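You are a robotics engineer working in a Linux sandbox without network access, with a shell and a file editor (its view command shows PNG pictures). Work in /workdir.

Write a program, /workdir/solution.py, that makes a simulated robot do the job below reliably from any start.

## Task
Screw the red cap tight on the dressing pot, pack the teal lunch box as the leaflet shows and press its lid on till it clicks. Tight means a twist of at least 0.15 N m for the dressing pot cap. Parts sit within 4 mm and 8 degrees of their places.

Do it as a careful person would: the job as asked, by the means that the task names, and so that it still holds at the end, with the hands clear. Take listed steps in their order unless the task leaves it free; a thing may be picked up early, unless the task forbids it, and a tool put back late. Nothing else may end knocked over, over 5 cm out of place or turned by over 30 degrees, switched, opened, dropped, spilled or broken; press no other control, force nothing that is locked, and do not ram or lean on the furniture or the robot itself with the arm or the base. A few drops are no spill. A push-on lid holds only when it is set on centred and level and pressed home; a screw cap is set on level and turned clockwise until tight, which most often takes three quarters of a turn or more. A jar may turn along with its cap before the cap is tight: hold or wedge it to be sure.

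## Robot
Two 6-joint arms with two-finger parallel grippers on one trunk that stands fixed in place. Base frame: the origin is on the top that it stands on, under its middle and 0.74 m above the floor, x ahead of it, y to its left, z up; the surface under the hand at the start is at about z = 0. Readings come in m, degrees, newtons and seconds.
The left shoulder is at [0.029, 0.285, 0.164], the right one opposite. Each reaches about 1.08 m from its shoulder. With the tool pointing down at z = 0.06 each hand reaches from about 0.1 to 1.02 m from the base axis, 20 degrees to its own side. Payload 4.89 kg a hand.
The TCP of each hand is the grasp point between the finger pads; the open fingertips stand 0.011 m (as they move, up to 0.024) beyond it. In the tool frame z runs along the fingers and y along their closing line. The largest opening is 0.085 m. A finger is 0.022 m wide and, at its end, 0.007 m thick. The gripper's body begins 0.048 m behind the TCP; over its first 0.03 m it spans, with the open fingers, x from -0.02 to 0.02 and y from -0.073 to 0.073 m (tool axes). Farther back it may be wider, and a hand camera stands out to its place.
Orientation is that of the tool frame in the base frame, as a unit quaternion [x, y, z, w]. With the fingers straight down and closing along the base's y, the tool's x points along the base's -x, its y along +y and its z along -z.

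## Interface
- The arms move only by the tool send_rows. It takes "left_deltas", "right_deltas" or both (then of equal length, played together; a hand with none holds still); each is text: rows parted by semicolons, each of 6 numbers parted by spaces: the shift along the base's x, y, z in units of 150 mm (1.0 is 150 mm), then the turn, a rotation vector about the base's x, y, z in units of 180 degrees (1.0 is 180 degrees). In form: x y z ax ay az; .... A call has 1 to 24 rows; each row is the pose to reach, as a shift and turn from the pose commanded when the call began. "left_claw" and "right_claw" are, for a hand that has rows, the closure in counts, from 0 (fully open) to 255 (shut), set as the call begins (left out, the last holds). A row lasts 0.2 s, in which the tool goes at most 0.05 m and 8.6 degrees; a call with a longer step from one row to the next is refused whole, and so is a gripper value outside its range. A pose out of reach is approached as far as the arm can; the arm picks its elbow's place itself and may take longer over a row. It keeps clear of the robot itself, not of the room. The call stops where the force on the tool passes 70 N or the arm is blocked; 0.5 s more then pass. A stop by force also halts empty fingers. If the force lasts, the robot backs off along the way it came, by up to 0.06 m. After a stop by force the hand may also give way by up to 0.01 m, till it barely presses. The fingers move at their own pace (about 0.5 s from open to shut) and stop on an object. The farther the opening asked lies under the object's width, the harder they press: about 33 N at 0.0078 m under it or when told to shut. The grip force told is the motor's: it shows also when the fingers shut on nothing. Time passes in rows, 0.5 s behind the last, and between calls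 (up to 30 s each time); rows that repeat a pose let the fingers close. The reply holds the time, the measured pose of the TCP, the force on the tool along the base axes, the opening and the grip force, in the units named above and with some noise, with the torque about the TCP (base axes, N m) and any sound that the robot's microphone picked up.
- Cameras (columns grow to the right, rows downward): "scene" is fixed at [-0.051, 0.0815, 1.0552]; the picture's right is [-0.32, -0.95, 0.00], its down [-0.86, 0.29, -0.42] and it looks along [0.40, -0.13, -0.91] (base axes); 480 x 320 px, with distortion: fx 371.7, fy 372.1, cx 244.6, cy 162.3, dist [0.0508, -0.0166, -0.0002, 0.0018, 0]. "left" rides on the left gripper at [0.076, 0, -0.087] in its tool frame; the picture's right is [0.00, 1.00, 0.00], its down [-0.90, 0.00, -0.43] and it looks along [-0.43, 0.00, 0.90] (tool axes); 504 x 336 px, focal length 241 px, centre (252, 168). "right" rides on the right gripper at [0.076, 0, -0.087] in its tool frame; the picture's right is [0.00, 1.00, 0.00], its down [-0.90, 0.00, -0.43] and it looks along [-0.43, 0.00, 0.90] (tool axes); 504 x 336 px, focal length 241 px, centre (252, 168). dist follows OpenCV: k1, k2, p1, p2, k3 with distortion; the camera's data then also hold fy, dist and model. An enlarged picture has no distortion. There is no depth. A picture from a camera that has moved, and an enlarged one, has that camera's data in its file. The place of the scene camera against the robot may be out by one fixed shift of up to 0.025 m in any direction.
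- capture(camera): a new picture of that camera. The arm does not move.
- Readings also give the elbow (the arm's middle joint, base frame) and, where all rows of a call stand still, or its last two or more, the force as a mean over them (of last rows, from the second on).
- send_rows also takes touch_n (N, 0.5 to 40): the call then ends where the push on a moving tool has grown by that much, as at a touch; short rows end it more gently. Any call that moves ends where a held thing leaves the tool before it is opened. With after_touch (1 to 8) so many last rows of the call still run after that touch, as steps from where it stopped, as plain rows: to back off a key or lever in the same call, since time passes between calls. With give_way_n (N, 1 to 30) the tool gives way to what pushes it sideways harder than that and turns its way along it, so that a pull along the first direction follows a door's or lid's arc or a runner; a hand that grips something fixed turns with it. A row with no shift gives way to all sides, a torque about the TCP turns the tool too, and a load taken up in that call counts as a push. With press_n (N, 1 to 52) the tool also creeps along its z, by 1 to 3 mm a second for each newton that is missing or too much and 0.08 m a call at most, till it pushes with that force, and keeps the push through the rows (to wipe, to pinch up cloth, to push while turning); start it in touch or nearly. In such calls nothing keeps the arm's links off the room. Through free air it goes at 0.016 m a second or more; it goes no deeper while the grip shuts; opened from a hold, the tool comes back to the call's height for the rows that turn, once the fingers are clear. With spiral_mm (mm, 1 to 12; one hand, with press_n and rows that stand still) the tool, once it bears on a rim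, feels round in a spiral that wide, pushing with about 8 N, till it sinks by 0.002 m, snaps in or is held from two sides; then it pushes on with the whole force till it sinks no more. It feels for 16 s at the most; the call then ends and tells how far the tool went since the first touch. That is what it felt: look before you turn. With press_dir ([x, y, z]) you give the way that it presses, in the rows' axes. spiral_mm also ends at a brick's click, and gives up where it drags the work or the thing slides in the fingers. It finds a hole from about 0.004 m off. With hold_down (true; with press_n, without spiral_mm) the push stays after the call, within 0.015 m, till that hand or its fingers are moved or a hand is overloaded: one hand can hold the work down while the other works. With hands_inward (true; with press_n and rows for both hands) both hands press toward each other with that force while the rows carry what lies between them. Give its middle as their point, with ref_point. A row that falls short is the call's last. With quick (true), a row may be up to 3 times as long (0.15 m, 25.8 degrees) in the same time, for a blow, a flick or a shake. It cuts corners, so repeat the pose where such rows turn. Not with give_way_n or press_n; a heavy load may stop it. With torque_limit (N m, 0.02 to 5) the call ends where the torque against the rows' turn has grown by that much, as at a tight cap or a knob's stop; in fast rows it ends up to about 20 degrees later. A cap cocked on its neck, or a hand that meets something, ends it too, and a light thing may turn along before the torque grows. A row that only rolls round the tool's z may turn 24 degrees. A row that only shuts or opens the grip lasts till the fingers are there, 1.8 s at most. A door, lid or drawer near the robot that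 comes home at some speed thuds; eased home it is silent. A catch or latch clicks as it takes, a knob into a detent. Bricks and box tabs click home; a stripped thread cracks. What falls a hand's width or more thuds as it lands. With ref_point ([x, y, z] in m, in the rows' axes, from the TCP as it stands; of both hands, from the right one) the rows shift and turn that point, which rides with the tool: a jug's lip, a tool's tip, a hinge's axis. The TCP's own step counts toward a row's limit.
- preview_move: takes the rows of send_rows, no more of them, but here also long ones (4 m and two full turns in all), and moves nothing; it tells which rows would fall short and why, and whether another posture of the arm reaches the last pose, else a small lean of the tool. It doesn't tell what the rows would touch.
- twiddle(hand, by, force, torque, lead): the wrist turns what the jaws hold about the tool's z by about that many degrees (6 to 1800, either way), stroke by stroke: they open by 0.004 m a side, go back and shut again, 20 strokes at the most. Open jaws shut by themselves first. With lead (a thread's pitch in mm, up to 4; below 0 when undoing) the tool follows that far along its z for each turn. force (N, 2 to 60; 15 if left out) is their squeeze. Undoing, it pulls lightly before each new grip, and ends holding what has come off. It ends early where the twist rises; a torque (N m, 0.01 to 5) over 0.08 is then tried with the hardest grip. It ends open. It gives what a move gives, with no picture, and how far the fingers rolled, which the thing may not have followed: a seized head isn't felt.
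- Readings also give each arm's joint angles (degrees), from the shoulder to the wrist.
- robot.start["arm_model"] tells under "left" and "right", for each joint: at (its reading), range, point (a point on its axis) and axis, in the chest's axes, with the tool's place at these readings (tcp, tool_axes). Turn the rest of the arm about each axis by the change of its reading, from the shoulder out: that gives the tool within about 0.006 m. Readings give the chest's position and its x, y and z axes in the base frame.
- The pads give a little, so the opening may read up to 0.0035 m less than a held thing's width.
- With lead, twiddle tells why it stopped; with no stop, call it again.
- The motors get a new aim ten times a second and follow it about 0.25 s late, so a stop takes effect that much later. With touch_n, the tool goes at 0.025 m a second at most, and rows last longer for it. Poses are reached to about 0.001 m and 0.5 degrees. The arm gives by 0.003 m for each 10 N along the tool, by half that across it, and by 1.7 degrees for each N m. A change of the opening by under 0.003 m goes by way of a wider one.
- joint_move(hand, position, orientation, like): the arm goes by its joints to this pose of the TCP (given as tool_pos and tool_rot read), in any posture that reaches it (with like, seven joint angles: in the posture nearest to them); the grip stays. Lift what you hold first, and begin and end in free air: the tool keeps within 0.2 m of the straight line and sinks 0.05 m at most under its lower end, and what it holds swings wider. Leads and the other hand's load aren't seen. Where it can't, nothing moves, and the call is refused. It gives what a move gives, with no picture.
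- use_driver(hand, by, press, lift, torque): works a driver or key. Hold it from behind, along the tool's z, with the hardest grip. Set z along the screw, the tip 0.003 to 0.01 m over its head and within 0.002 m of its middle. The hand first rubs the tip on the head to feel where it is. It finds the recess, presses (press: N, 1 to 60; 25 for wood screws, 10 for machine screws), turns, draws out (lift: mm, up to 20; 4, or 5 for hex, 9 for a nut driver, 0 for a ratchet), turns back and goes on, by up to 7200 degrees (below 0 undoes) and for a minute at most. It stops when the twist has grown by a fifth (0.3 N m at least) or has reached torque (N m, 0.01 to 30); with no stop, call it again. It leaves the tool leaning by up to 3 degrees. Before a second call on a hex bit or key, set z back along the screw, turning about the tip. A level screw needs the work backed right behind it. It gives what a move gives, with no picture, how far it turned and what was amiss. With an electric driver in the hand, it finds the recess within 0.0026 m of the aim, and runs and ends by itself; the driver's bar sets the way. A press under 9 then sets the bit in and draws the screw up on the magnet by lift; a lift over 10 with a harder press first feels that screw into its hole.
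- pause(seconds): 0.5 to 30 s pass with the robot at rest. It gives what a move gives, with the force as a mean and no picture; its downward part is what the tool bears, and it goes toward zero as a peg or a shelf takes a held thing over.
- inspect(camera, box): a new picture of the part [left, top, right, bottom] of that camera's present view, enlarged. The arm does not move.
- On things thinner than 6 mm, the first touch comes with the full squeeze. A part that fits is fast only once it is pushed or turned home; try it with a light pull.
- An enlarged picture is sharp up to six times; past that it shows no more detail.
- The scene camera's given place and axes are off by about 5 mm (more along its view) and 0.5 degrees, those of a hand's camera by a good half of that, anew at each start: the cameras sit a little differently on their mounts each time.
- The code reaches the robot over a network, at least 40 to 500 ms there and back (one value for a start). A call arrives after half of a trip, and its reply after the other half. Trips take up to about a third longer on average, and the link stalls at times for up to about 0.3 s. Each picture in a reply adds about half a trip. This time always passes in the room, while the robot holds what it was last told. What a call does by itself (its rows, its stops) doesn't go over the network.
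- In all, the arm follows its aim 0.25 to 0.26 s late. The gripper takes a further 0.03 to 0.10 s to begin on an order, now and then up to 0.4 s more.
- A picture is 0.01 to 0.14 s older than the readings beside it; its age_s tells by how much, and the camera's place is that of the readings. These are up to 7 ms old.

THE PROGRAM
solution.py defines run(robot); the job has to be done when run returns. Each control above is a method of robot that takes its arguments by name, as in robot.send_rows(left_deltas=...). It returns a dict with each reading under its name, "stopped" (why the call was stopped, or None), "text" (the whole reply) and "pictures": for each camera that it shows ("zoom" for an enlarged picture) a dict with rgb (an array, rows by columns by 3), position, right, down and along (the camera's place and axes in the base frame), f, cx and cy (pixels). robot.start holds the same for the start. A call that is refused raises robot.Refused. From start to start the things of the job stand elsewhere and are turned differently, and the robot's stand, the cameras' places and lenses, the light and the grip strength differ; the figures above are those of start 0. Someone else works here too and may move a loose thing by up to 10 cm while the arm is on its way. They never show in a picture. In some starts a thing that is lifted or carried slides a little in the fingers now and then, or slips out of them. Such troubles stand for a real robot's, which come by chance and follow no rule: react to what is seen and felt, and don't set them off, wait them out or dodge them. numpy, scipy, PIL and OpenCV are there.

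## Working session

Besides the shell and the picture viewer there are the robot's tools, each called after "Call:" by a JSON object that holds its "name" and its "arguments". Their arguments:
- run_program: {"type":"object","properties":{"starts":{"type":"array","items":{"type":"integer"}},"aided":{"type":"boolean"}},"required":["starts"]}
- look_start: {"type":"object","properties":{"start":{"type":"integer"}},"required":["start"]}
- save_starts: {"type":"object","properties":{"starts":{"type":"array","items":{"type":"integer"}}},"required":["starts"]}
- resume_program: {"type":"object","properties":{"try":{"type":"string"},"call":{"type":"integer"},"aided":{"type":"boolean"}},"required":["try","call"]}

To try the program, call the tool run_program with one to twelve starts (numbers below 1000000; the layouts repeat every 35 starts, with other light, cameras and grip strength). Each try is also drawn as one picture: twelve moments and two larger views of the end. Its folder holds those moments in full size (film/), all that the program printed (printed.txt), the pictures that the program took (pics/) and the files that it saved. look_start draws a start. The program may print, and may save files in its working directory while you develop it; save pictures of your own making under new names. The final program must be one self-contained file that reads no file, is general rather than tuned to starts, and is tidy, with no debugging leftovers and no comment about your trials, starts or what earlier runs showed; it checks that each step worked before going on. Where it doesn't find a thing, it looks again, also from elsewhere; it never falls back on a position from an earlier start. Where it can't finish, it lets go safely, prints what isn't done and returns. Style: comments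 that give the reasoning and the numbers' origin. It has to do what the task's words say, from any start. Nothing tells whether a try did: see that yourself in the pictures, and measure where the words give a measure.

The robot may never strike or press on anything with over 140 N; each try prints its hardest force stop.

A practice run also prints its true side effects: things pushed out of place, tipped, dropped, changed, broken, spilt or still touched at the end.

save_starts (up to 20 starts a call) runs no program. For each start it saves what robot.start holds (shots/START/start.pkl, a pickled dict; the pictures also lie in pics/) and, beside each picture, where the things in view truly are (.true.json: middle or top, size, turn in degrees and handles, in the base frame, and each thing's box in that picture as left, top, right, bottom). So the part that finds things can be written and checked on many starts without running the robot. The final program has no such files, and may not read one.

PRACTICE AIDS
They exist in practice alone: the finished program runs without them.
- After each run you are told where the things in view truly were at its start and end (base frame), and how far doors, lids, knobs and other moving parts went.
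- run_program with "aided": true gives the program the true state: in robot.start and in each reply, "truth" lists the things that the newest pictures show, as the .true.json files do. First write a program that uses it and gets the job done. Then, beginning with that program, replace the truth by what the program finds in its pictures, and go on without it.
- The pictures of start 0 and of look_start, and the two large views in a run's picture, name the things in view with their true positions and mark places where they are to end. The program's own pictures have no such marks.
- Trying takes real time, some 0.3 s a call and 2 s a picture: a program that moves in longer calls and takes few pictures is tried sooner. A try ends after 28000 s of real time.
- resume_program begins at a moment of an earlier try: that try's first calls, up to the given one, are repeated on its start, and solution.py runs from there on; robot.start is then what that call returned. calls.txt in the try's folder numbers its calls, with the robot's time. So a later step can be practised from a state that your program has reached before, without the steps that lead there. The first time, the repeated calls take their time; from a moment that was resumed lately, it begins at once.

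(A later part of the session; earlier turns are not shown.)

```bash
cd /workdir; cat src/10_head.py src/20_parts.py src/35_spot.py
```

```text
"""Cap the dressing pot, pack the teal lunch box as its leaflet shows and click the lid on.

The hand cameras do all the seeing.  Each part is found by its colour, and its pose is measured
by fitting the outline of its known shape to enlarged pictures.  The cells of the box leave about
1 mm of play, so a part is measured once more in the fingers, right over the box, before it goes in.

Where there is a choice of hand, grasp or viewpoint, each option gets a cost and the cheapest
clear one is taken.  The weights of these costs only rank options; none of them decides what is safe.

Lengths are in metres, angles in degrees and forces in newtons.  A pose is a 4 x 4 matrix, in the
base frame unless said otherwise.
"""
import itertools
import re
from collections import namedtuple
from contextlib import suppress

import cv2
import numpy as np
from scipy import ndimage
from scipy.spatial.transform import Rotation

X, Y, Z = np.eye(3)


class Trouble(Exception):
    """A step did not work; the caller looks again and tries anew."""


class NoWay(Trouble):
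    """A hand could not get to where it was sent; another pose may do."""


# ---------------------------------------------------------------------------------------------
# Poses

def shift(vector):
    pose = np.eye(4)
    pose[:3, 3] = vector
    return pose


def turn(rotation_vector):
    pose = np.eye(4)
    pose[:3, :3] = cv2.Rodrigues(np.radians(np.asarray(rotation_vector, float)))[0]
    return pose


def inverse(pose):
    return np.linalg.inv(pose)


def apply(pose, points):
    return np.asarray(points) @ pose[:3, :3].T + pose[:3, 3]


def unit(vector):
    return vector / (np.linalg.norm(vector, axis=-1, keepdims=True) + 1e-12)


def turn_between(start, end):
    """The rotation vector, about the base's axes, that takes one pose's axes to the other's."""
    return Rotation.from_matrix(end[:3, :3] @ start[:3, :3].T).as_rotvec(degrees=True)


def gap(start, end):
    """How far two poses lie apart: (distance, angle)."""
    return np.linalg.norm(end[:3, 3] - start[:3, 3]), np.linalg.norm(turn_between(start, end))


def angle_between(a, b):
    return np.degrees(np.arccos(np.clip(unit(a) @ unit(b), -1, 1)))


def tilt_of(pose):
    return angle_between(pose[:3, 2], Z)


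def yaw_of(pose):
    return np.degrees(np.arctan2(pose[1, 0], pose[0, 0]))


def blend(start, end, share):
    """The pose at a share of the straight way from start to end."""
    pose = turn(turn_between(start, end) * share) @ start
    pose[:3, 3] = start[:3, 3] + (end[:3, 3] - start[:3, 3]) * share
    return pose


def pointing_down(point, yaw, lean=0.0):
    """A tool pose, fingers down.  At yaw 0 they close along y, with the camera on the -x side;
    a lean above 0 swings the gripper's body away from the camera's side."""
    return shift(point) @ turn(Z * yaw) @ turn(Y * (180 + lean))


# ---------------------------------------------------------------------------------------------
# The things on the table.  Each has its origin in the middle of its underside, z up and x along
# its length.  The sizes were measured in calibrated pictures from many sides.

WALL = 0.003        # the thickness of the walls and dividers


def rounded_block(length, width, bottom, top, corner, bevel=0.001, middle=0.0):
    """Points on a block with round corners and edges; a cylinder if the corners meet."""
    points = []
    steps = 13 if 2 * corner > 0.9 * width else 5
    for quarter, (sx, sy) in enumerate(((1, 1), (-1, 1), (-1, -1), (1, -1))):
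        for around, up in itertools.product(np.radians(np.linspace(0, 90, steps) + 90 * quarter),
                                            np.radians([0, 45, 90])):
            radius, rise = corner - bevel + bevel * np.cos(up), bevel * (np.sin(up) - 1)
            x = middle + sx * (length / 2 - corner) + radius * np.cos(around)
            y = sy * (width / 2 - corner) + radius * np.sin(around)
            points += [[x, y, top + rise], [x, y, bottom - rise]]
    return np.array(points)


def cylinder(diameter, bottom, top):
    return rounded_block(diameter, diameter, bottom, top, diameter / 2, 0.0012)


def rim(length, width, height, corner):
    """The four straight stretches of a tub's rim, as (start, end)."""
    x, y = (length - WALL) / 2, (width - WALL) / 2
    return [line for side in (-1, 1) for line in ([[corner - x, side * y, height], [x - corner, side * y, height]],
                                                  [[side * x, corner - y, height], [side * x, y - corner, height]])]


def ring(diameter, height):
    """A round rim, as short straight stretches."""
    points = [apply(turn(Z * angle), [(diameter - WALL) / 2, 0, height]) for angle in range(0, 361, 15)]
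    return list(zip(points, points[1:]))


# A way to hold a part: its width there, how high the fingertips stand, the places along the tool's
# x to choose from, and the tool's yaw.  All count with the part resting as a rotation vector says.
Pinch = namedtuple('Pinch', 'width tips slides yaw rest', defaults=[(0,), 0, 0 * Z])


class Part:
    """A rigid thing as the cameras see it and the fingers take it.

    pieces: (colour, points) of convex pieces whose outline shows against other colours.
    ridges: (start, end) of the tops of thin walls, which show as bright lines.
    turns: in how many turns about z it looks the same; 0 for a round thing.
    trusted_above: lower down, the outline is lost in the table's mirror image.
    pattern: its look from above at pattern_height, as rectangles (weight, length, width, x of
    the middle) laid over each other.  Its colour fills those of positive weight, not the others.
    base: about how high above the table its underside usually lies.
    marked: 1 if its top has a mouth or a print and its underside is blank, -1 for the reverse.
    sides: if it can topple, the rotation vectors to the sides from which it can be stood up again.
    blocks: (low corner, high corner) of what the hands must keep off.
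    pinches: it is packed by the first; the others serve to move it out of an awkward place.
    """

    def __init__(self, name, size, colour, pieces=(), ridges=(), turns=2, trusted_above=-1.0, pattern=None,
                 pattern_height=None, base=0.004, marked=0, sides=(), blocks=None, pinches=()):
        self.name, self.size, self.colour = name, np.array(size), colour
        self.pieces, self.ridges = list(pieces), np.array(ridges, float)
        self.turns, self.trusted_above = turns, trusted_above
        self.pattern = pattern or [(-1, size[0] + 0.03, size[1] + 0.03, 0), (1, size[0], size[1], 0)]
        self.pattern_height, self.base = size[2] / 2 if pattern_height is None else pattern_height, base
        self.marked, self.sides, self.pinches = marked, sides, pinches
        self.middle, self.radius = Z * size[2] / 2, np.linalg.norm(size) / 2
        self.corners = np.array(list(itertools.product((-0.5, 0.5), (-0.5, 0.5), (0, 1)))) * self.size
        self.hull = np.vstack([points for _, points in self.pieces]) if self.pieces else self.corners
        self.blocks = np.array(blocks or [(self.corners[0], self.corners[-1])])
        radius = min(min(size) / 2, 0.012)
        axes = [np.linspace(-half, half, int(np.ceil(half / 0.016)) + 1) for half in self.size / 2 - radius]
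        self.balls = np.array([[*(centre + self.middle), radius] for centre in itertools.product(*axes)])

    def resting(self, rest):
        """The part's pose when it is turned by a rotation vector and lies on the origin."""
        pose = turn(rest) @ shift(-self.middle)
        return shift(-Z * apply(pose, self.hull)[:, 2].min()) @ pose

    def around(self, pose, margin=0.006):
        """The corners of a block that holds the part with a margin."""
        return apply(pose, self.corners + np.sign(self.corners - self.middle) * margin)


def wall(start, end, top):
    """A wall of the box along a line (x, y), as a block."""
    return np.append(np.minimum(start, end) - WALL / 2, 0), np.append(np.maximum(start, end) + WALL / 2, top)


def walls_round(middle, length, width, top):
    corners = np.array([[-1, -1], [1, -1], [1, 1], [-1, 1]]) * [length - WALL, width - WALL] / 2 + middle
    return [wall(start, end, top) for start, end in zip(corners, np.roll(corners, 1, 0))]


# Its ridges are the long divider, the cross divider, and the fork's two rests and two end stops.
# Its blocks are the outer walls, the three dividers and the kerbs round the ice brick's seat.
BOX = Part('lunch box', (0.200, 0.135, 0.066), 'teal', [('teal', rounded_block(0.200, 0.135, 0.004, 0.066, 0.006))],
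           ridges=[[[-0.09, 0.03725, 0.054], [0.09, 0.03725, 0.054]], [[0.0345, -0.045, 0.036], [0.0345, 0.02, 0.036]]]
           + [[[side * x, 0.042, z], [side * x, 0.061, z]]
              for side in (-1, 1) for x, z in ((0.053, 0.046), (0.0765, 0.056))],
           turns=1, trusted_above=0.06, pattern_height=0.066, base=0,
           pattern=[(-1, 0.224, 0.159, 0), (1, 0.200, 0.135, 0), (0, 0.186, 0.121, 0)],
           blocks=walls_round([0, 0], 0.200, 0.135, 0.066) + walls_round([-0.032, -0.0145], 0.118, 0.063, 0.012)
           + [wall([-0.098, 0.03725], [0.098, 0.03725], 0.054), wall([0.0345, -0.066], [0.0345, 0.036], 0.036),
              wall([0.0345, -0.0145], [0.098, -0.0145], 0.036)])
ICE = Part('ice brick', (0.110, 0.055, 0.016), 'blue',
           [('blue', rounded_block(0.111, 0.0554, 0, 0.016, 0.004, 0.0035))], marked=1, sides=[Y * 90],
           pinches=[Pinch(0.055, 0.006, (0, -0.012, 0.012))]
           + [Pinch(width, tips, (0, -0.02, 0.02, -0.04, 0.04), rest=rest) for width, tips, rest in
              ((0.055, 0.004, 0 * Z), (0.055, 0.004, Y * 180), (0.016, 0.025, X * 90), (0.016, 0.025, -X * 90))])
# Cream hardly shows against the white board, so the salad tub is known by its rim and divider.
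# It is wider than the fingers open, and is carried by that divider.
SALAD = Part('salad tub', (0.127, 0.097, 0.040), 'bright',
             ridges=rim(0.127, 0.097, 0.040, 0.006) + [[[0, -0.041, 0.040], [0, 0.041, 0.040]]],
             pattern=[(1, 0.129, 0.099, 0)] + [(weight, 0.056 - inset, 0.088 - inset, x) for x in (-0.031, 0.031)
                                               for weight, inset in ((-1, 0), (0, 0.016))],
             pattern_height=0.040, base=0.006,
             pinches=[Pinch(0.004, 0.025, yaw=90), Pinch(0.004, 0.03, (-0.02, 0.02), 90)])
POT = Part('dressing pot', (0.042, 0.042, 0.056), 'yellow',
           [('yellow', cylinder(0.042, 0, 0.0475)), ('yellow', cylinder(0.037, 0.040, 0.056))], turns=0,
           ridges=ring(0.038, 0.056), sides=[Y * 90], pinches=[Pinch(0.042, 0.022)])
CAP = Part('cap', (0.044, 0.044, 0.014), 'red', [('red', cylinder(0.0444, 0, 0.014))], turns=0,
           marked=-1, sides=[Y * 90], pinches=[Pinch(0.044, 0.003), Pinch(0.044, 0.003, rest=Y * 180)])
CAP_SEAT = 0.047        # height of the tight cap's lower edge on the pot
CAPPED_POT = Part('capped dressing pot', (0.044, 0.044, CAP_SEAT + 0.014), 'red',
                  [('yellow', cylinder(0.042, 0, CAP_SEAT)), ('red', cylinder(0.0444, CAP_SEAT, CAP_SEAT + 0.014))],
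                  turns=0, pattern_height=0.048, sides=[Y * 90],
                  pinches=[Pinch(0.044, CAP_SEAT + 0.003), Pinch(0.042, 0.018), Pinch(0.042, 0.018, rest=Y * 180)])
CHICKPEAS = Part('chickpea tub', (0.058, 0.046, 0.056), 'orange',
                 [('orange', np.vstack([rounded_block(0.0538, 0.0414, 0, 0.004, 0.005, 0.002),
                                        rounded_block(0.0584, 0.0462, 0.052, 0.057, 0.005, 0.002)]))],
                 ridges=rim(0.0586, 0.0464, 0.057, 0.004), marked=1, sides=[X * 90, Y * 90],
                 pinches=[Pinch(0.046, 0.046), Pinch(0.044, 0.022), Pinch(0.056, 0.022, yaw=90)])
FORK = Part('fork', (0.145, 0.022, 0.008), 'green',
            [('green', rounded_block(0.104, 0.012, 0, 0.008, 0.001, middle=-0.0205)),
             ('green', rounded_block(0.046, 0.0214, 0, 0.008, 0.001, middle=0.0495))], turns=1,
            pattern=[(-1, 0.165, 0.040, 0), (1, 0.145, 0.014, 0), (1, 0.046, 0.022, 0.0495)], base=0.016,
            pinches=[Pinch(0.012, 0.0, (0, -0.01, 0.01)), Pinch(0.012, 0.002, np.arange(-0.06, 0.02, 0.01))])
LID_TOP = 0.014
LID = Part('lid', (0.208, 0.142, 0.036), 'teal',
           [('teal', rounded_block(0.208, 0.1428, 0, LID_TOP, 0.009, 0.0035)),
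            ('handle', rounded_block(0.070, 0.0156, LID_TOP - 0.002, 0.0368, 0.0038, 0.0038))],
           pattern=[(-1, 0.232, 0.166, 0), (1, 0.208, 0.142, 0), (-12, 0.070, 0.016, 0)],
           pattern_height=0.016, base=0.008,
           blocks=[([-0.104, -0.071, 0], [0.104, 0.071, LID_TOP]), ([-0.035, -0.008, 0], [0.035, 0.008, 0.036])],
           pinches=[Pinch(0.016, 0.017)])

# Two boards lie under the parts; on the white one the fork lies on rests twice as high.
BOARD_TOP = 0.008
GREY_BOARD = Part('grey board', (0.260, 0.240, BOARD_TOP), 'grey')
WHITE_BOARD = Part('white board', (0.260, 0.200, BOARD_TOP), 'grey')
BOARDS = (GREY_BOARD, WHITE_BOARD)
# The leaflet stands across the far side and leans back; its origin is the middle of its foot.
LEAFLET = Part('leaflet', (0.006, 0.420, 0.320), 'grey', pattern_height=0.003, base=0,
               pattern=[(-1, 0.07, 0.49, 0), (1, 0.035, 0.425, 0.0175)],
               blocks=[([-0.01, -0.22, 0], [0.05, 0.22, 0.33])])
LEAFLET_LEAN = 33

# The leaflet's steps in their order: each part's place in the box (x, y, z of its underside).
# The fork's tines point to +x.
PLACES = {ICE: (-0.032, -0.0145, 0.004), SALAD: (-0.032, -0.0144, 0.020), CAPPED_POT: (0.0666, 0.0114, 0.004),
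          CHICKPEAS: (0.0665, -0.04025, 0.004), FORK: (0, 0.0516, 0.046), LID: (0, 0, 0.056)}
CONTENTS = [part for part in PLACES if part is not LID]
FLAT_PARTS = (ICE, FORK)




# ---------------------------------------------------------------------------------------------
# Spotting things in wide pictures

GRID = 0.0025       # the step of the maps of the table that are searched
WHOLE_TABLE = ([0.32, 0.0], [0.36, 0.70])       # middle and half sizes, from the mast to the window


def colour_map(views, colour, points, covers):
    """The colour's share at a level grid of points; its mean share where no view shows them."""
    total, count = np.zeros(points.shape[:2], np.float32), np.zeros(points.shape[:2], np.float32)
    coarse = points[2::4, 2::4].reshape(-1, 3)
    for view in views:
        shown = view.shows(coarse) & ~view.crosses(view.things.keys() & covers, coarse, np.inf, 0.01)
        shown = np.kron(shown.reshape(len(points) // 4, -1), np.ones((4, 4), np.float32))
        total += shown * view.sample(view.project(points), colour_share(view.rgb, colour))
        count += shown
    return (total - count * total.sum() / max(count.sum(), 1)) / np.maximum(count, 1)


def spot(part, views, area=WHOLE_TABLE, yaws=None, rise=0.0):
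    """Where, with its middle in an area (middle, half sizes), the part's pattern best matches the
    views: three times (score up to 1, level pose).  It is looked for a rise above its usual base."""
    reach = int(max(np.hypot(length + 2 * abs(x), width) for _, length, width, x in part.pattern) / 2 / GRID) + 1
    counts = (np.array(area[1]) / GRID + reach).astype(int) // 2 * 2 + 2
    height = part.base + rise + part.pattern_height
    grid = np.stack(np.meshgrid(*[np.arange(-n, n) * GRID for n in counts], indexing='ij'), -1)
    # The leaflet has pictures of all the parts, and the box and its lid are of one colour.
    lid_on_box = LID in views[0].things and views[0].things[LID][2, 3] > 0.03
    covers = ({LEAFLET, BOX, LID} if part.colour == 'teal' and not lid_on_box else {LEAFLET}) - {part}
    shares = colour_map(views, part.colour, np.insert(grid + area[0], 2, height, axis=2), covers)
    if yaws is None:
        yaws = np.arange(0, 360 / part.turns, 6 if part.size[0] > 0.1 else 15) if part.turns else [0]
    offsets = np.stack(np.meshgrid(*[np.arange(-reach, reach + 1) * GRID] * 2, indexing='ij'), -1)
    scores = []
    for yaw in yaws:
        local = offsets @ turn(Z * yaw)[:2, :2]
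        weights = np.zeros(local.shape[:2])
        for weight, length, width, x in part.pattern:
            inside = ramp((np.array([length, width]) / 2 - np.abs(local - [x, 0])).min(-1), 0, GRID)
            weights += inside * (weight - weights)
        weights /= np.where(weights > 0, weights.clip(0).sum(), (-weights).clip(0).sum())
        scores.append(cv2.filter2D(shares, -1, weights, borderType=cv2.BORDER_CONSTANT))
    best, turned = np.max(scores, 0), np.argmax(scores, 0)
    best[(np.abs(grid) > area[1]).any(-1)] = -1
    found = []
    for _ in range(3):
        cell = np.unravel_index(best.argmax(), best.shape)
        found.append((best[cell], shift([*(grid[cell] + area[0]), part.base + rise]) @ turn(Z * yaws[turned[cell]])))
        best[np.linalg.norm(grid - grid[cell], axis=-1) < 0.05] = -1
    return found


def blot_middle(view, part, point):
    """The middle of the coloured blot that a tall part makes round a point, at that point's height."""
    rows, columns = np.indices(view.rgb.shape[:2])
    column, row = view.project(point)
    near = np.hypot(columns - column, rows - row) < 1.6 * part.radius / view.pixel_size(point)
    mask = near & (np.max([colour_share(view.rgb, colour) for colour, _ in part.pieces], 0) > 0.5)
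    labels, count = ndimage.label(ndimage.binary_dilation(ndimage.binary_opening(mask), iterations=2))
    if not count:
        return point
    blot = np.argwhere(labels == 1 + np.bincount(labels.ravel())[1:].argmax())[:, ::-1]
    moments = cv2.moments(cv2.convexHull(blot.astype(np.int32)))
    pixel = np.array([moments['m10'], moments['m01']]) / moments['m00']
    ray = view.camera[:3, :3] @ np.append((pixel - view.centre) / view.focal, 1)
    return view.camera[:3, 3] + ray * (point[2] - view.camera[2, 3]) / ray[2]


def meeting_point(views, points):
    """The point nearest to the lines of sight from each view through its point."""
    eyes = [view.camera[:3, 3] for view in views]
    across = [np.eye(3) - np.outer(unit(point - eye), unit(point - eye)) for point, eye in zip(points, eyes)]
    return np.linalg.solve(sum(across), sum(plane @ eye for plane, eye in zip(across, eyes)))
```

```bash
cd /workdir; cat src/30_vision.py
```

```text
# ---------------------------------------------------------------------------------------------
# Seeing

PICTURE_SIZE = np.array([504, 336])
FOCAL_LENGTH = 240.9
# The stated place of a hand camera in the tool frame; its axes are right, down and along.
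CAMERA = np.array([[0, -0.9027, -0.4303, 0.076], [1, 0, 0, 0], [0, -0.4303, 0.9027, -0.087], [0, 0, 0, 1]])
# A line of sight 12 degrees above the picture's middle passes well clear of the fingers.
SIGHT = CAMERA[:3, :3] @ [0, -np.sin(np.radians(12)), np.cos(np.radians(12))]

# Each camera's colour cast is taken out by bringing the table's wood to this mix of red, green
# and blue.  Wood then has a hue of about 33 degrees and a saturation under 0.55.
WOOD = np.array([1.23, 1.0, 0.71], np.float32)
# colour: the least saturation at each of some hues.  Light from the wood pulls the hue of a shaded
# side toward the wood's own, and takes the saturation out of blue.
COLOURS = {'red': {-16: 0.42, 8: 0.42, 19: 0.64}, 'orange': {13: 0.58, 26: 0.58, 31: 0.63},
           'yellow': {32: 0.76, 37: 0.66, 46: 0.55, 68: 0.55}, 'green': {70: 0.33, 126: 0.33},
           'teal': {147: 0.24, 185: 0.24, 200: 0.30}, 'blue': {203: 0.30, 212: 0.22, 240: 0.18}}


def ramp(values, middle, width):
    return np.clip((values - middle) / width + 0.5, 0, 1)


def colour_share(rgb, colour):
    """From 0 to 1: how surely each pixel has the colour."""
    if colour == 'handle':
        return 1 - colour_share(rgb, 'teal')
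    hue, saturation, value = np.moveaxis(cv2.cvtColor(rgb, cv2.COLOR_RGB2HSV), -1, 0)
    if colour == 'bright':      # cream stands out most in blue
        light = np.log(rgb[..., 2] + 10)
        return ramp(light - cv2.GaussianBlur(light, (0, 0), 6), 0, 0.8)
    if colour == 'grey':        # here wood counts against it, and other colours may lie on top
        wood = ramp(14 - np.abs(hue - 32), 0, 4) * ramp(saturation, 0.31, 0.06)
        return (1 + ramp(-saturation, -0.28, 0.08) - wood) / 2
    hue, hues = (hue + 60) % 360 - 60, list(COLOURS[colour])
    least = np.interp(hue, hues, list(COLOURS[colour].values())).astype(np.float32)
    if colour == 'yellow':      # in bright light its red and green are cut off, and it turns pale
        least -= 0.45 * ramp(hue, 48, 8) * ramp(value, 170, 60)
    return ramp(np.minimum(hue - hues[0], hues[-1] - hue), 0, 4) * ramp(saturation, least, 0.14) * ramp(value, 16, 12)


def wood_balance(rgb):
    """Gains for a camera, from a picture whose middle shows mostly table."""
    rgb = rgb[:, 110:-110].astype(np.float32)
    hue, saturation, value = np.moveaxis(cv2.cvtColor(rgb, cv2.COLOR_RGB2HSV), -1, 0)
    wood = rgb[(hue > 10) & (hue < 60) & (saturation > 0.25) & (value > 50) & (value < 250)]
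    if len(wood) < 1000:
        raise Trouble('the table is not in view')
    return WOOD / np.median(wood / wood[:, 1:2], axis=0)


class View:
    """A picture of a hand camera, with the camera's pose and what may have been in its way."""

    def __init__(self, hand, picture=None):
        self.hand = hand
        self.stated = hand.pose @ CAMERA
        self.focal, self.centre = FOCAL_LENGTH, PICTURE_SIZE / 2
        if picture is None:
            return
        # The picture's axes have more digits than the tool's reading, but its position is a
        # millimetre or two off, while the tool's is true.
        self.stated[:3, :3] = np.array([picture['right'], picture['down'], picture['along']]).T
        self.stated[:3, 3] = hand.pose[:3, 3] - (self.stated @ inverse(CAMERA))[:3, :3] @ -CAMERA[:3, 3]
        self.focal, self.centre = picture['f'], np.array([picture['cx'], picture['cy']]) - 0.5
        if hand.gains is None:
            hand.gains = wood_balance(picture['rgb'])
        self.rgb = cv2.GaussianBlur(picture['rgb'].astype(np.float32), (0, 0), 0.6) * hand.gains
        self.rgb = self.rgb.clip(0, 255 * hand.gains.min())      # what was cut off stays white
        links = np.vstack([MAST] + [arm_foot_balls(h.side) for h in (hand, hand.other)]
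                          + [h.balls(h.pose[None], bare=True)[0] for h in (hand, hand.other)])
        self.links = links[np.linalg.norm(links[:, :3] - self.stated[:3, 3], axis=1) > links[:, 3] + 0.02]
        self.things = {part: pose for part, pose in hand.cell.table.poses.items() if part not in BOARDS}
        self.things.update({h.load: h.pose @ h.load_pose for h in (hand, hand.other) if h.load})

    @property
    def camera(self):
        return self.stated @ self.hand.mount

    def project(self, points):
        local = apply(inverse(self.camera), points)
        return local[..., :2] / np.maximum(local[..., 2:], 1e-3) * self.focal + self.centre

    def pixel_size(self, points):
        return apply(inverse(self.camera), points)[..., 2] / self.focal

    def shows(self, points, border=3):
        """Whether points lie in the picture and not behind a part of the robot."""
        pixels = self.project(points)
        inside = ((pixels > border) & (pixels < PICTURE_SIZE - 1 - border)).all(-1)
        rays, links = points[inside] - self.camera[:3, 3], self.links[:, :3] - self.camera[:3, 3]
        length = np.linalg.norm(rays, axis=1, keepdims=True)
        along = np.clip((rays / length) @ links.T, 0, length)
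        squares = (links ** 2).sum(1) - 2 * along * ((rays / length) @ links.T) + along ** 2
        inside[inside] = (squares > (self.links[:, 3] + 0.0015) ** 2).all(1)
        return inside

    def crosses(self, things, points, reach=1.0, margin=0.0):
        """Whether the lines of sight to points, lengthened by a factor, pass through known things."""
        crossed = np.zeros(len(points), bool)
        for part in things:
            to_part = inverse(self.things[part])
            eye = apply(to_part, self.camera[:3, 3])
            bounds = ((part.blocks + [[-margin], [margin]])[:, :, None] - eye) / (apply(to_part, points) - eye + 1e-12)
            enter, leave = bounds.min(1).max(-1), bounds.max(1).min(-1)
            crossed |= ((enter < leave) & (enter < reach) & (leave > 0)).any(0)
        return crossed

    def sample(self, pixels, image=None):
        pixels = pixels.clip(-10, 1000).astype(np.float32)
        return cv2.remap(self.rgb if image is None else image, pixels[..., 0], pixels[..., 1],
                         cv2.INTER_LINEAR, borderMode=cv2.BORDER_REPLICATE)


def outline_points(view, part, pose):
    """For each piece: its colour, points on its outline (part frame) and the outward directions."""
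    hulls = []
    for _, points in part.pieces:
        pixels = view.project(apply(pose, points))
        order = cv2.convexHull(pixels.astype(np.float32), returnPoints=False)[:, 0]
        hulls.append((points[order], pixels[order]))
    for (colour, _), (points, pixels) in zip(part.pieces, hulls):
        sides = np.roll(pixels, -1, 0) - pixels
        ends = np.append(0, np.cumsum(np.linalg.norm(sides, axis=1)))
        spots = np.linspace(0, ends[-1], int(np.clip(ends[-1] / 4, 16, 120)), endpoint=False)
        side = np.searchsorted(ends, spots, side='right') - 1
        share = ((spots - ends[side]) / np.diff(ends)[side])[:, None]
        spots = points[side] * (1 - share) + np.roll(points, -1, 0)[side] * share
        outward = unit(sides[side][:, ::-1] * [1, -1])
        keep = spots[:, 2] > part.trusted_above
        for (other_colour, _), (_, other) in zip(part.pieces, hulls):
            if other is not pixels and colour != 'handle' and other_colour != 'handle':
                keep &= [cv2.pointPolygonTest(other.astype(np.float32), tuple(pixel), True) < -1
                         for pixel in view.project(apply(pose, spots))]
        yield colour, spots[keep], outward[keep]


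def find_steps(view, colour, pixels, outward, size, reach, any_edge):
    """Along each outward line, where the colour ends: (offset in pixels, whether it was found).
    Glare and deep shade wipe colours out; with any_edge, a sharp change of any kind then counts."""
    glint = int(np.clip(0.005 / size, 3, 16))       # samples, of half a pixel, in 2.5 mm
    count = 2 * int(np.ceil(reach))
    offsets = np.arange(-count - 8 - glint, count + 9 + glint) / 2
    lines = view.sample(pixels[:, None] + offsets[:, None] * outward[:, None])
    shares = colour_share(lines, colour)
    if colour != 'handle':
        # A rounded edge glints white; a thin bright line right beyond the colour belongs to it.
        light = np.log(lines[..., 2] + 10)
        thin = light - ndimage.grey_opening(light, (1, 2 * glint + 1))
        behind = ndimage.maximum_filter1d(shares, glint + 1, origin=glint // 2)
        shares = np.maximum(shares, np.minimum(ramp(thin, 0.12, 0.1), behind))
    lines, shares, offsets = lines[:, glint:-glint], shares[:, glint:-glint], offsets[glint:-glint]

    def falls(values):      # the mean over four pixels before each place, less that over four behind it
        total = np.cumsum(values, axis=1)
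        return (2 * total[:, 8:-8] - total[:, :-16] - total[:, 16:]) / 8

    step, nearness = falls(shares), 1 - 0.3 * (offsets[8:-8] / (reach + 1)) ** 2
    rows, best = np.arange(len(step)), (step * nearness).argmax(1)
    found = step[rows, best] > 0.4
    if any_edge:
        contrast = np.linalg.norm(falls(np.log(lines + 12)), axis=2)
        sharpest = contrast.argmax(1)
        best = np.where(found, best, sharpest)
        found |= (contrast[rows, sharpest] > 0.25) & (np.abs(sharpest - count) < count)
    # The edge lies at the steepest change of colour close to that step.
    slope = np.linalg.norm(lines[:, 2:] - lines[:, :-2], axis=2)[rows[:, None], best[:, None] + np.arange(3, 13)]
    weight = (slope - 0.6 * slope.max(1, keepdims=True)).clip(0) + 1e-6
    return offsets[best + 4] + 0.5 * (weight @ np.arange(10)) / weight.sum(1), found


def find_ridges(view, pixels, across, half_width, reach):
    """Along each line, the middle of a bright stripe: (offset in pixels, its contrast)."""
    fine = 4        # samples in half a stripe
    step = np.maximum(half_width, 0.9)[:, None] / fine
    count = int(np.ceil(reach / np.median(step))) + 1
    offsets = np.arange(-count - 2 * fine, count + 2 * fine + 1) * step
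    lines = np.mean([view.sample(pixels[:, None] + offsets[..., None] * across[:, None]
                                 + slide * across[:, None, ::-1] * [1, -1]) for slide in (-2, 0, 2)], axis=0)
    light = np.log(lines[..., 1] + 2 * lines[..., 2] + 30)
    flank = np.append(-np.ones(fine - 1), 0)
    stripe = np.concatenate([flank, np.full(2 * fine - 1, 2 * fine / (2 * fine - 1)), flank[::-1]])
    stripe -= stripe.mean()
    contrast = ndimage.correlate1d(light, stripe / stripe.clip(0).sum(), axis=1)[:, 2 * fine:-2 * fine]
    best = (contrast * (1 - 0.4 * np.linspace(-1, 1, 2 * count + 1) ** 2))[:, 1:-1].argmax(1) + 1
    before, peak, after = (contrast[np.arange(len(best)), best + k] for k in (-1, 0, 1))
    between = np.clip((after - before) / (4 * peak - 2 * before - 2 * after + 1e-9), -1, 1)
    return (best - count + between) * step[:, 0], peak


def find_edges(view, part, pose, reach, any_edge=False):
    """Match the part's outline and ridges to the picture, within reach of where they should be.

    Returns the matched points (part frame), for each the plane through the camera on which the
    picture puts it (camera frame, scaled to give distances in pixels), and how many were tried."""
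    lines = list(outline_points(view, part, pose))
    if len(part.ridges) and angle_between(view.camera[:3, 3] - apply(pose, part.ridges[0, 0]), pose[:3, 2]) < 65:
        points, across = [], []
        for start, end in part.ridges:
            count = int(np.ceil(np.linalg.norm(end - start) / min(0.004, part.radius / 14)))
            points.append(start + (end - start) * (np.arange(count)[:, None] + 0.5) / count)
            along = np.diff(view.project(apply(pose, [start, end])), axis=0)
            across.append(np.repeat(unit(along[:, ::-1] * [1, -1]), count, axis=0))
        lines.append((None, np.vstack(points), np.vstack(across)))
    matched, planes, tried = [np.zeros((0, 3))], [np.zeros((0, 3))], 0
    for colour, points, directions in lines:
        others, world = view.things.keys() - {part}, apply(pose, points)
        # An edge does not show behind another thing, nor before one of its own colour.
        shown = (view.shows(world) & ~view.crosses(others, world)
                 & ~view.crosses([other for other in others if other.colour == colour], world, np.inf))
        if not shown.any():
            continue
        points, directions = points[shown], directions[shown]
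        pixels, size = view.project(apply(pose, points)), view.pixel_size(apply(pose, points))
        pixel_reach = np.clip(reach / np.median(size), 2, 60)
        if colour is None:
            offsets, contrast = find_ridges(view, pixels, directions, WALL / 2 / size, pixel_reach)
            found = contrast > 0.06
        else:
            offsets, found = find_steps(view, colour, pixels, directions, np.median(size), pixel_reach, any_edge)
        edge = ((pixels - view.centre) * directions).sum(1) + offsets
        matched.append(points[found])
        planes.append((np.column_stack([directions, -edge / view.focal]) / size[:, None])[found])
        tried += len(points)
    return np.vstack(matched), np.vstack(planes), tried


def nudge(six):
    """A small move: a shift, then a rotation vector in radians."""
    return shift(six[:3]) @ turn(np.degrees(six[3:]))


def spreads(x, y, z, about_x, about_y, about_z):
    return np.append([x, y, z], np.radians([about_x, about_y, about_z]))


# How far a fit may be expected to move a part from the first guess.
FREE = spreads(0.03, 0.03, 0.02, 15, 15, 20)
ON_THE_TABLE = spreads(0.03, 0.03, 1e-5, 0.002, 0.002, 20)
LAST_LOOK = spreads(0.003, 0.003, 1e-4, 0.1, 0.1, 2)
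IN_THE_BOX = spreads(0.01, 0.01, 0.01, 4, 4, 10)
# In the tool's axes.  The flat pads fix three of these, and a load slides along the fingers first.
IN_THE_FINGERS = spreads(0.0007, 0.0005, 0.004, 0.7, 4, 0.7)
SHAKEN = spreads(0.008, 0.001, 0.008, 1.4, 10, 1.4)
MOUNT = spreads(0.004, 0.004, 0.004, 0.4, 0.4, 0.4)     # a little over the stated error of a hand camera
# How far from their expected places edges are looked for, round by round.
FAR_REACH = (0.016, 0.012, 0.007, 0.004, 0.002, 0.0012)
NEAR_REACH = (0.006, 0.003, 0.0015, 0.0012)


class Fit:
    """The pose at which a part best matches some views, by robust least squares.

    spread tells how far it may differ from the guess, about the anchor (the part's middle if left
    out).  With a hand given, the place of that hand's camera is solved for too.  A part that is
    expected at the guess may do without its colour in the last rounds.  shares tells for each
    view what share of the edges in sight were found where the pose puts them."""

    def __init__(self, part, views, guess, spread=FREE, reaches=FAR_REACH, anchor=None, hand=None, expected=False):
        anchor = guess @ shift(part.middle) if anchor is None else anchor
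        stiffness = 1 / np.append(spread, MOUNT) ** 2
        moved = np.zeros(12)
        self.part, self.pose = part, guess
        for reach in reaches:
            edges = [find_edges(view, part, self.pose, reach, expected and reach <= 0.002) for view in views]
            for _ in range(4):
                normal, pull = np.diag(stiffness), -stiffness * moved
                for view, (points, planes, _) in zip(views, edges):
                    slopes, misses = self.misses(view, points, planes, anchor @ shift(moved[:3]))
                    slopes[:, 6:] *= view.hand is hand
                    # Blur shifts an edge by up to 0.6 mm toward its darker side, so that much is no miss.
                    tolerance = max(0.6, max(0.0006, reach / 4) / view.pixel_size(self.pose[:3, 3]))
                    # Neighbouring edge points share their errors, so each counts as good to 3 pixels.
                    weighted = slopes / (1 + (misses / tolerance) ** 2)[:, None] ** 1.5 / 3 ** 2
                    normal, pull = normal + weighted.T @ slopes, pull - weighted.T @ misses
                change = np.linalg.solve(normal, pull)
                pivot = anchor @ shift(moved[:3])
                self.pose = pivot @ nudge(change[:6]) @ inverse(pivot) @ self.pose
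                moved += change
                if hand is not None:
                    hand.mount = hand.mount @ nudge(change[6:])
        self.doubt = np.sqrt(np.diag(np.linalg.inv(normal)))[:6]
        self.hits = np.array([(np.abs(self.misses(view, points, planes, anchor)[1])
                               < max(1.0, 0.0008 / view.pixel_size(self.pose[:3, 3]))).sum()
                              for view, (points, planes, _) in zip(views, edges)])
        self.tried = np.array([tried for _, _, tried in edges])
        self.shares = self.hits / np.maximum(self.tried, 20)
        self.share = self.hits.sum() / max(self.tried.sum(), 20)

    def misses(self, view, points, planes, pivot):
        """By how many pixels each point misses its edge, and how that changes with the unknowns."""
        world = apply(self.pose, points)
        in_camera, in_pivot = apply(inverse(view.camera), world), apply(inverse(pivot), world)
        normals = planes @ view.camera[:3, :3].T @ pivot[:3, :3]
        slopes = np.hstack([normals, np.cross(in_pivot, normals), -planes, -np.cross(in_camera, planes)])
        return slopes, (planes * in_camera).sum(1)


def confirm(part, views, pose, spread=LAST_LOOK, anchor=None):
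    """Fit a part that should be within a few millimetres of a pose."""
    return Fit(part, views, pose, spread, FAR_REACH[2:], anchor, expected=True)


def looks_wrong(part, pose, views):
    """Whether a view shows a blank face where the pose has the marked one, or the reverse."""
    patch = np.stack(np.meshgrid(*[np.linspace(-0.31, 0.31, 40)] * 2, [0.0]), -1).reshape(-1, 3) * min(part.size[:2])
    for view, side in itertools.product(views, (1, -1) if part.marked else ()):
        points = apply(pose, patch + part.middle * (1 + side))
        if (angle_between(view.camera[:3, 3] - points[0], side * pose[:3, 2]) < 60 and view.shows(points).all()
                and not view.crosses(view.things.keys() - {part}, points).any()):
            light = np.log(view.sample(view.project(points).reshape(40, 40, 2)).sum(-1) + 20)
            grain = np.std(light - cv2.GaussianBlur(light, (0, 0), 6))
            if (grain > 0.05) != (side == part.marked):     # blank faces give under 0.035, marked ones over 0.07
                return True
    return False


def lowest(part, pose):
    return apply(pose, part.hull)[:, 2].min()


def best_fit(part, views, middle, yaw, likely):
    """Fit a part whose middle and yaw are roughly known, in whichever way it has come to rest.
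    Some likely poses are among the first guesses, which tells apart poses that look alike."""
    def merit(fit):     # nothing sinks into the table, and things mostly stand upright
        return (fit.share - 0.3 * looks_wrong(part, fit.pose, views) - 0.1 * round(tilt_of(fit.pose) / 90)
                - 40 * max(0, -0.001 - lowest(part, fit.pose)))

    def fits(rest, yaws):
        return [Fit(part, views, shift(middle) @ turn(Z * angle) @ turn(rest) @ shift(-part.middle), spread)
                for angle in yaws]

    # The slim fork shows little of a roll about its length, and cannot rest so.
    spread = FREE / [1, 1, 1, 30 if part is FORK else 1, 1, 1]
    # A nearly square blot tells little about the yaw.
    upright = [0] if not part.turns else yaw + np.arange(0, 360 / part.turns, 180 if part.size[0] > 0.1 else 45)
    best = max(fits(0 * Z, upright) + [Fit(part, views, pose, spread) for pose in likely], key=merit)
    if part is SALAD:       # its two halves look alike, and one may have been taken for the other
        best = max([best] + [Fit(part, views, best.pose @ shift(X * x), spread) for x in (-0.062, 0.062)], key=merit)
    # Dropped, a part may lean on something, or have toppled.
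    yaws = yaw + np.arange(0, 360, 180 if part.size[0] > 0.1 else 45)
    for tilt in (90, 180, 45, 135) if part.sides else (30, 55):
        if merit(best) < 0.78:      # a true fit of a thing in plain sight scores more
            for axis in (X, Y) if part.turns == 2 else (X, Y, -X, -Y) if part.turns else (Y,):
                best = max([best] + fits(axis * tilt, upright if tilt == 180 else yaws), key=merit)
    best = Fit(part, views, best.pose, spread)
    # Tilt and height are the least sure.  Across a board's edge a small part leans by 10 degrees
    # or more, and the lid by 3; if it leans less, it simply lies flat on something.
    if tilt_of(best.pose) < np.degrees(0.7 * BOARD_TOP / part.size[0]):
        level = turn(Z * yaw_of(best.pose))
        level[:3, 3] = apply(best.pose, part.middle) - part.middle
        height = np.round(level[2, 3] / BOARD_TOP) * BOARD_TOP
        if abs(height - level[2, 3]) < 0.003 and 0 <= height <= 2 * BOARD_TOP:
            flat = Fit(part, views, shift(Z * (height - level[2, 3])) @ level, ON_THE_TABLE, NEAR_REACH)
            flat.shares, flat.share, flat.doubt = best.shares, best.share, best.doubt
            return flat
    return best
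```

```bash
cd /workdir; cat src/70_handle.py; ls runs/035_start29; cat runs/035_start29/printed.txt; ls runs/035_start29/pics | wc -l
```

```text
# ---------------------------------------------------------------------------------------------
# Taking things up and setting them down

PAD = 0.008         # the pads bear on a thing about this far behind the fingertips
STEEPEST = 52       # the tool leans no more than this near the table
LETTING_GO = 0.014  # how far the fingers open to let go where there is room

# pose: the part's, as one of its look-alike turns.  grasp: the tool's pose in that frame.
Plan = namedtuple('Plan', 'cost hand part pose grasp width opening goal', defaults=[None])


def pinch_pose(pinch, slide=0.0, lean=0.0):
    """The tool's pose over a resting part; leaning, it keeps the finger's lower corner at the tips' height."""
    height = pinch.tips + PAD * abs(np.cos(np.radians(lean))) + 0.011 * abs(np.sin(np.radians(lean)))
    return turn(Z * pinch.yaw) @ pointing_down([slide, 0, height], 0, lean) @ shift(Z * (PAD - fingertip(pinch.width)))


def above(tool, opening):
    """Tool poses drawn back along their own line till the empty hand is above the clutter."""
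    balls = place_balls(tool, gripper_balls(opening))
    rise = np.maximum(CLUTTER + WAY_MARGIN + 0.002 - (balls[..., 2] - balls[..., 3]).min(1), 0.04)
    tool = tool.copy()
    tool[:, :3, 3] -= tool[:, :3, 2] * (rise / np.maximum(-tool[:, 2, 2], 0.5))[:, None]
    return tool


def find_grasps(cell, part, leans=None):
    """The clear ways to take a part where it lies, the best first.  With leans given, only the
    pinch that it is packed by counts, with the tool leaning from the part's top by one of them."""
    pose = cell.table.poses[part]
    if not part.turns and tilt_of(pose) > 3:
        level = apply(inverse(pose), pose[:3, 3] + np.cross(Z, pose[:3, 2]))
        pose = pose @ turn(Z * np.degrees(np.arctan2(-level[0], level[1])))
    poses = [pose @ turn(Z * angle) for angle in range(0, 360, 360 // part.turns if part.turns else 15)]
    plans = []
    daring = not leans and cell.setbacks > 1        # then shallow and tight grasps are tried too
    for rank, pinch in enumerate(part.pinches[:1] if leans else part.pinches):
        width, upright = pinch.width, inverse(part.resting(pinch.rest))
        grasps = [((0.4 if leans else 0.06) * abs(lean) + 150 * abs(slide) + 1000 * short + rank,
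                   upright @ pinch_pose(pinch, slide, lean) @ turn(Z * back) @ shift(-Z * short))
                  for back in ((0, 180) if part.turns == 1 else (0,)) for slide in pinch.slides
                  for lean in leans or range(-180, 180, 15)
                  for short in ((0, 0.005) if daring and pinch.tips > 0.01 else (0,))]
        options = [(cost, pose, grasp) for cost, grasp in grasps
                   if block_gap(place_balls(grasp[None], PALM), shift(part.middle), part.size / 2) > 0
                   for pose in poses if angle_between((pose @ grasp)[:3, 2], -Z) < STEEPEST]
        if not options:
            continue
        tools = np.array([pose @ grasp for _, pose, grasp in options])
        # The fingers open as wide as the neighbours allow.  The hand must be clear when shut, when
        # open, when it has lifted the part, and all along its way in.
        for hand, play in itertools.product(cell.hands.values(), (0.024, 0.014, 0.005 if daring else 0.008)):
            opening = min(width + play, FULL_OPENING)
            high = above(tools, opening)
            checks = [hand.air(tools, width, (part,), 0), hand.air(tools, opening, (part,), 0),
                      hand.air(shift(Z * 0.085) @ tools, width, (part,), 0)]
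            checks += [hand.air(tools + (high - tools) * share, opening, (part,), 0) for share in (0.25, 0.5, 1)]
            body, things = np.min(checks, 0)
            costs = (cell.whim(len(tools)) - 120 * play - 100 * np.minimum(body, 0.03) - 400 * np.minimum(things, 0.006)
                     + 8 * np.linalg.norm(tools[:, :3, 3] - hand.foot, axis=1) + 20 * tools[:, 2, 1] ** 2)
            plans += [Plan(options[k][0] + costs[k], hand, part, *options[k][1:], width, opening)
                      for k in np.flatnonzero((body > 0) & (things > (-0.002 if daring else 0.0005)))]
    return sorted(plans, key=lambda plan: plan.cost)


def choose_goal(hand, grasp, goals, costs, release=None):
    """Of some poses for a part, the cheapest that the hand can bring it to: (cost, pose), or None.
    release: (part, opening), if the opened fingers are to be checked against the things there."""
    tools = goals @ grasp
    order = np.flatnonzero(-tools[:, 2, 2] > np.cos(np.radians(STEEPEST)))
    order = order[np.argsort(costs[order])[:300]]
    if not len(order):
        return None
    tools, (part, opening) = tools[order], release or (None, 0.05)
    if hand.load:       # it may have slid up between the fingers; it is then let go when their tips touch
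        tools = shift(Z * 0.012) @ tools
    (body, things), high = hand.air(tools, opening, (part,), 0), hand.air(above(tools, opening), opening)
    body = np.min([body, high[0], hand.air(shift(Z * 0.085) @ tools, opening)[0]], 0)
    good = (body > 0.002) & (high[1] > 0.01) & ((things > 0.0005) | (release is None))
    totals = np.where(good, costs[order] - 100 * np.minimum(body, 0.03), np.inf)
    return (totals.min(), goals[order[totals.argmin()]]) if totals.min() < np.inf else None


def best_plan(plans, goal_for):
    """The cheapest of the first few grasps that have a goal, or None."""
    found = []
    for plan in plans[:400]:
        if goal := goal_for(plan):
            found.append(plan._replace(cost=plan.cost + goal[0], goal=goal[1]))
        if len(found) == 10:
            break
    return min(found, key=lambda plan: plan.cost, default=None)


def pick(cell, plan):
    """Take a part up, after a last look from right above it."""
    hand, part = plan.hand, plan.part
    hand.set_opening(plan.opening)
    hand.go(above((plan.pose @ plan.grasp)[None], plan.opening)[0], then=[plan.pose @ plan.grasp])
    fit = confirm(part, [hand.picture(part.around(plan.pose, 0.012))], plan.pose)
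    if fit.share < STILL_THERE or gap(fit.pose, plan.pose)[0] > 0.005:
        raise Trouble(f'the {part.name} has moved')
    tool = fit.pose @ plan.grasp
    hand.settle(above(tool[None], plan.opening)[0])
    if hand.feel(tool, 5) and gap(hand.pose, tool)[0] > (0.007 if cell.setbacks > 2 else 0.003):
        raise Trouble(f'the fingers met something on their way to the {part.name}')
    hand.grasp(plan.width)
    hand.take(part, fit.pose)
    hand.withdraw()


def measure_load(hand, views=()):
    """Measure how the part lies in the fingers: it may have slid or swung about the pads."""
    part, guess = hand.load, hand.pose @ hand.load_pose
    views = [hand.picture(part.around(guess, 0.012)), *views]
    pads = hand.pose @ shift(Z * (fingertip(hand.opening) - PAD))
    # The fork is too light to swing, and its slim outline would hardly tell if it did.
    best = confirm(part, views, guess, IN_THE_FINGERS / ([1, 1, 1.5, 1, 8, 1] if part is FORK else 1), pads)
    for swing in (0, -15, 15, -30, 30):
        if best.share < 0.75 and part is not FORK:
            swung = pads @ turn(Y * swing) @ inverse(pads) @ guess
            fit = Fit(part, views, swung, SHAKEN, FAR_REACH, pads, expected=True)
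            best = fit if fit.share > best.share + 0.05 else best
    if best.share < STILL_THERE:
        raise Trouble(f'the {part.name} does not lie in the fingers as it should')
    hand.load_pose = inverse(hand.pose) @ best.pose


def squared(load_pose):
    """The pose of a round part in the fingers, turned about its axis to face as its pinch does."""
    closing = load_pose[1, :3]
    return load_pose @ turn(Z * np.degrees(np.arctan2(-closing[0], closing[1])))


def release(hand, play):
    """Open the fingers by a little, and leave."""
    hand.set_opening(hand.opening + play)
    hand.let_go()
    hand.withdraw()


def set_down(hand, goal):
    """Lower the load from above a free place until it touches, and let go."""
    tool = goal @ inverse(hand.load_pose)
    hand.settle(hand.raised(tool))
    hand.feel(shift(-Z * 0.02) @ tool)
    release(hand, LETTING_GO)


def set_aside(cell, hand):
    """Put what the hand holds on a free place nearby."""
    part = hand.load
    hand.withdraw()
    with suppress(Trouble):     # unmeasured, the touch will still find the table
        measure_load(hand)
    for rest in (0 * Z, *part.sides):
        places = cell.table.free_places(part, hand, rest, hand.pose[:3, 3])
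        if goal := choose_goal(hand, inverse(hand.load_pose), *places, (part, hand.opening + LETTING_GO)):
            hand.go(hand.raised(goal[1] @ inverse(hand.load_pose)))
            return set_down(hand, goal[1])
    raise Trouble(f'there is no free place for the {part.name}')


def touch_top(cell, part, points, leans=(0, -15, 15)):
    """Set the shut fingers of a hand lightly on a part, at the first of some points that it has
    to be able to reach.  Returns the hand, and how far above that point its fingertips stopped."""
    options = []
    for hand, yaw, lean in itertools.product(cell.hands.values(), range(0, 360, 90), leans):
        tools = np.array([pointing_down(point, yaw_of(cell.table.poses[BOX]) + yaw, lean) for point in points])
        tools = tools @ shift(-Z * fingertip(0))
        body, things = hand.air(np.concatenate([tools, above(tools, 0)]), 0, (part,), 0)
        if body.min() > 0:
            cost = hand.effort(tools[0]) + abs(lean) - 8000 * min(things.min(), 0.004) + cell.whim()
            options.append((cost, hand, tools[0]))
    if not options:
        raise Trouble(f'no hand can reach the {part.name}')
    _, hand, tool = min(options, key=lambda option: option[0])
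    hand.set_opening(0)
    hand.go(above(tool[None], 0)[0], then=[tool])
    hand.feel(shift(-Z * 0.008) @ tool, 3)
    return hand, apply(hand.pose, Z * fingertip(0))[2] - 0.011 * np.sin(np.radians(tilt_of(hand.pose))) - points[0][2]


def draw_clear(cell, part):
    """Where the fingers cannot get round a part, draw it out under their tips: away from its
    neighbours, and toward the middle of the table."""
    table, pose = cell.table, cell.table.poses[part]
    # The tips go to where the upright through its middle leaves it.
    top = apply(pose, part.middle) + Z * np.min(part.size / 2 / (np.abs(pose[2, :3]) + 1e-9))
    top[2] = min(top[2], apply(pose, part.hull)[:, 2].max())
    moves = np.array([apply(turn(Z * bearing), X * 0.05) for bearing in range(0, 360, 20)])
    ways = [place_balls(np.array([shift(move * share) for move in moves]) @ pose, part.balls)
            for share in (0.3, 0.6, 1)]
    free = np.min([table.thing_gap(balls, (part,), -1) for balls in ways], 0) > -0.003     # it may begin in touch
    if table.over_box(pose) or not free.any():
        raise Trouble(f'the {part.name} cannot be moved to where it is needed')
    costs = (100 * np.linalg.norm(top + moves - (table.landmark - X * 0.2), axis=1) + cell.whim(len(moves)) / 3
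             - 200 * np.minimum(table.thing_gap(ways[-1], (part, *BOARDS), -1), 0.04))
    move = moves[free][costs[free].argmin()]
    hand, height = touch_top(cell, part, [top, top + move], (0, -15, 15, -30, 30))
    if abs(height) > 0.005:
        raise Trouble(f'the fingertips find no hold on the {part.name}')
    hand.send([shift(move * share) @ hand.pose for share in np.linspace(0, 1, 24)], press_n=5, press_dir=[0, 0, -1])
    hand.ease(5)
    hand.withdraw()


def can_be_stood_up(cell, part):
    """Whether a lying part has a grasp that leans far enough toward its top to set it down upright."""
    return any(angle_between(plan.grasp[:3, 2], -Z) < STEEPEST for plan in find_grasps(cell, part))


def plan_move(cell, part, find):
    """A plan to move a part to a free place near the box, where both hands have room, or None.  It
    is to lie upright there so that find() succeeds, or else so that the next move can stand it up."""
    poses, grasps = cell.table.poses, find_grasps(cell, part)
    pose = poses[part]
    for rest in (0 * Z, *part.sides):
        places = {hand: cell.table.free_places(part, hand, rest, poses[BOX][:3, 3]) for hand in cell.hands.values()}
        useless = pose
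        for _ in range(10):
            for goals, costs in places.values():    # near a useless pose, and facing its way, it is no better off
                near = np.linalg.norm((goals - useless)[:, :2, 3], axis=1) < 0.07
                costs[near & (goals[:, :3, 2] @ useless[:3, 2] > 0.7)] = np.inf
            plan = best_plan(grasps, lambda plan: choose_goal(plan.hand, plan.grasp, *places[plan.hand],
                                                              (part, plan.width + LETTING_GO)))
            if not plan:
                break
            poses[part] = plan.goal
            usable = can_be_stood_up(cell, part) if rest.any() else find()
            poses[part] = pose
            if usable:
                return plan
            useless = plan.goal
    return None


def arrange(cell, part, find):
    """Return the way to do the next step that find() gives.  While there is none, because the part
    has toppled or lies awkwardly, move it."""
    for _ in range(5):
        if found := find():
            return found
        if plan := plan_move(cell, part, find):
            pick(cell, plan)
            plan.hand.go(plan.hand.raised(plan.goal @ plan.grasp))
            measure_load(plan.hand)
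            set_down(plan.hand, plan.goal)
        else:
            draw_clear(cell, part)
        cell.locate(part)
    raise Trouble(f'the {part.name} does not come to lie as it is needed')


def fetch(cell, part, goal_for, leans=(0,)):
    """Take a part from its top, by a grasp that has a goal.  Returns the plan."""
    plan = arrange(cell, part, lambda: best_plan(find_grasps(cell, part, leans), goal_for))
    pick(cell, plan)
    return plan


calls.txt
film.png
printed.txt
solution.py
Setback: the capped dressing pot slipped out of the fingers.
Setback: the capped dressing pot is nowhere to be seen.
Setback: the capped dressing pot is nowhere to be seen.
Setback: the capped dressing pot is nowhere to be seen.
Setback: the capped dressing pot is nowhere to be seen.
Setback: the capped dressing pot is nowhere to be seen.
Setback: the capped dressing pot is nowhere to be seen.
Setback: the capped dressing pot is nowhere to be seen.
Setback: the capped dressing pot is nowhere to be seen.
Setback: the capped dressing pot is nowhere to be seen.
Setback: the capped dressing pot is nowhere to be seen.
Setback: the capped dressing pot is nowhere to be seen.
Not done: screw the cap tight, pack the ice brick, pack the salad tub, pack the capped dressing pot, pack the chickpea tub, pack the fork, check the packing, press the lid on.
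0ls: cannot access 'runs/035_start29/pics': No such file or directory
```

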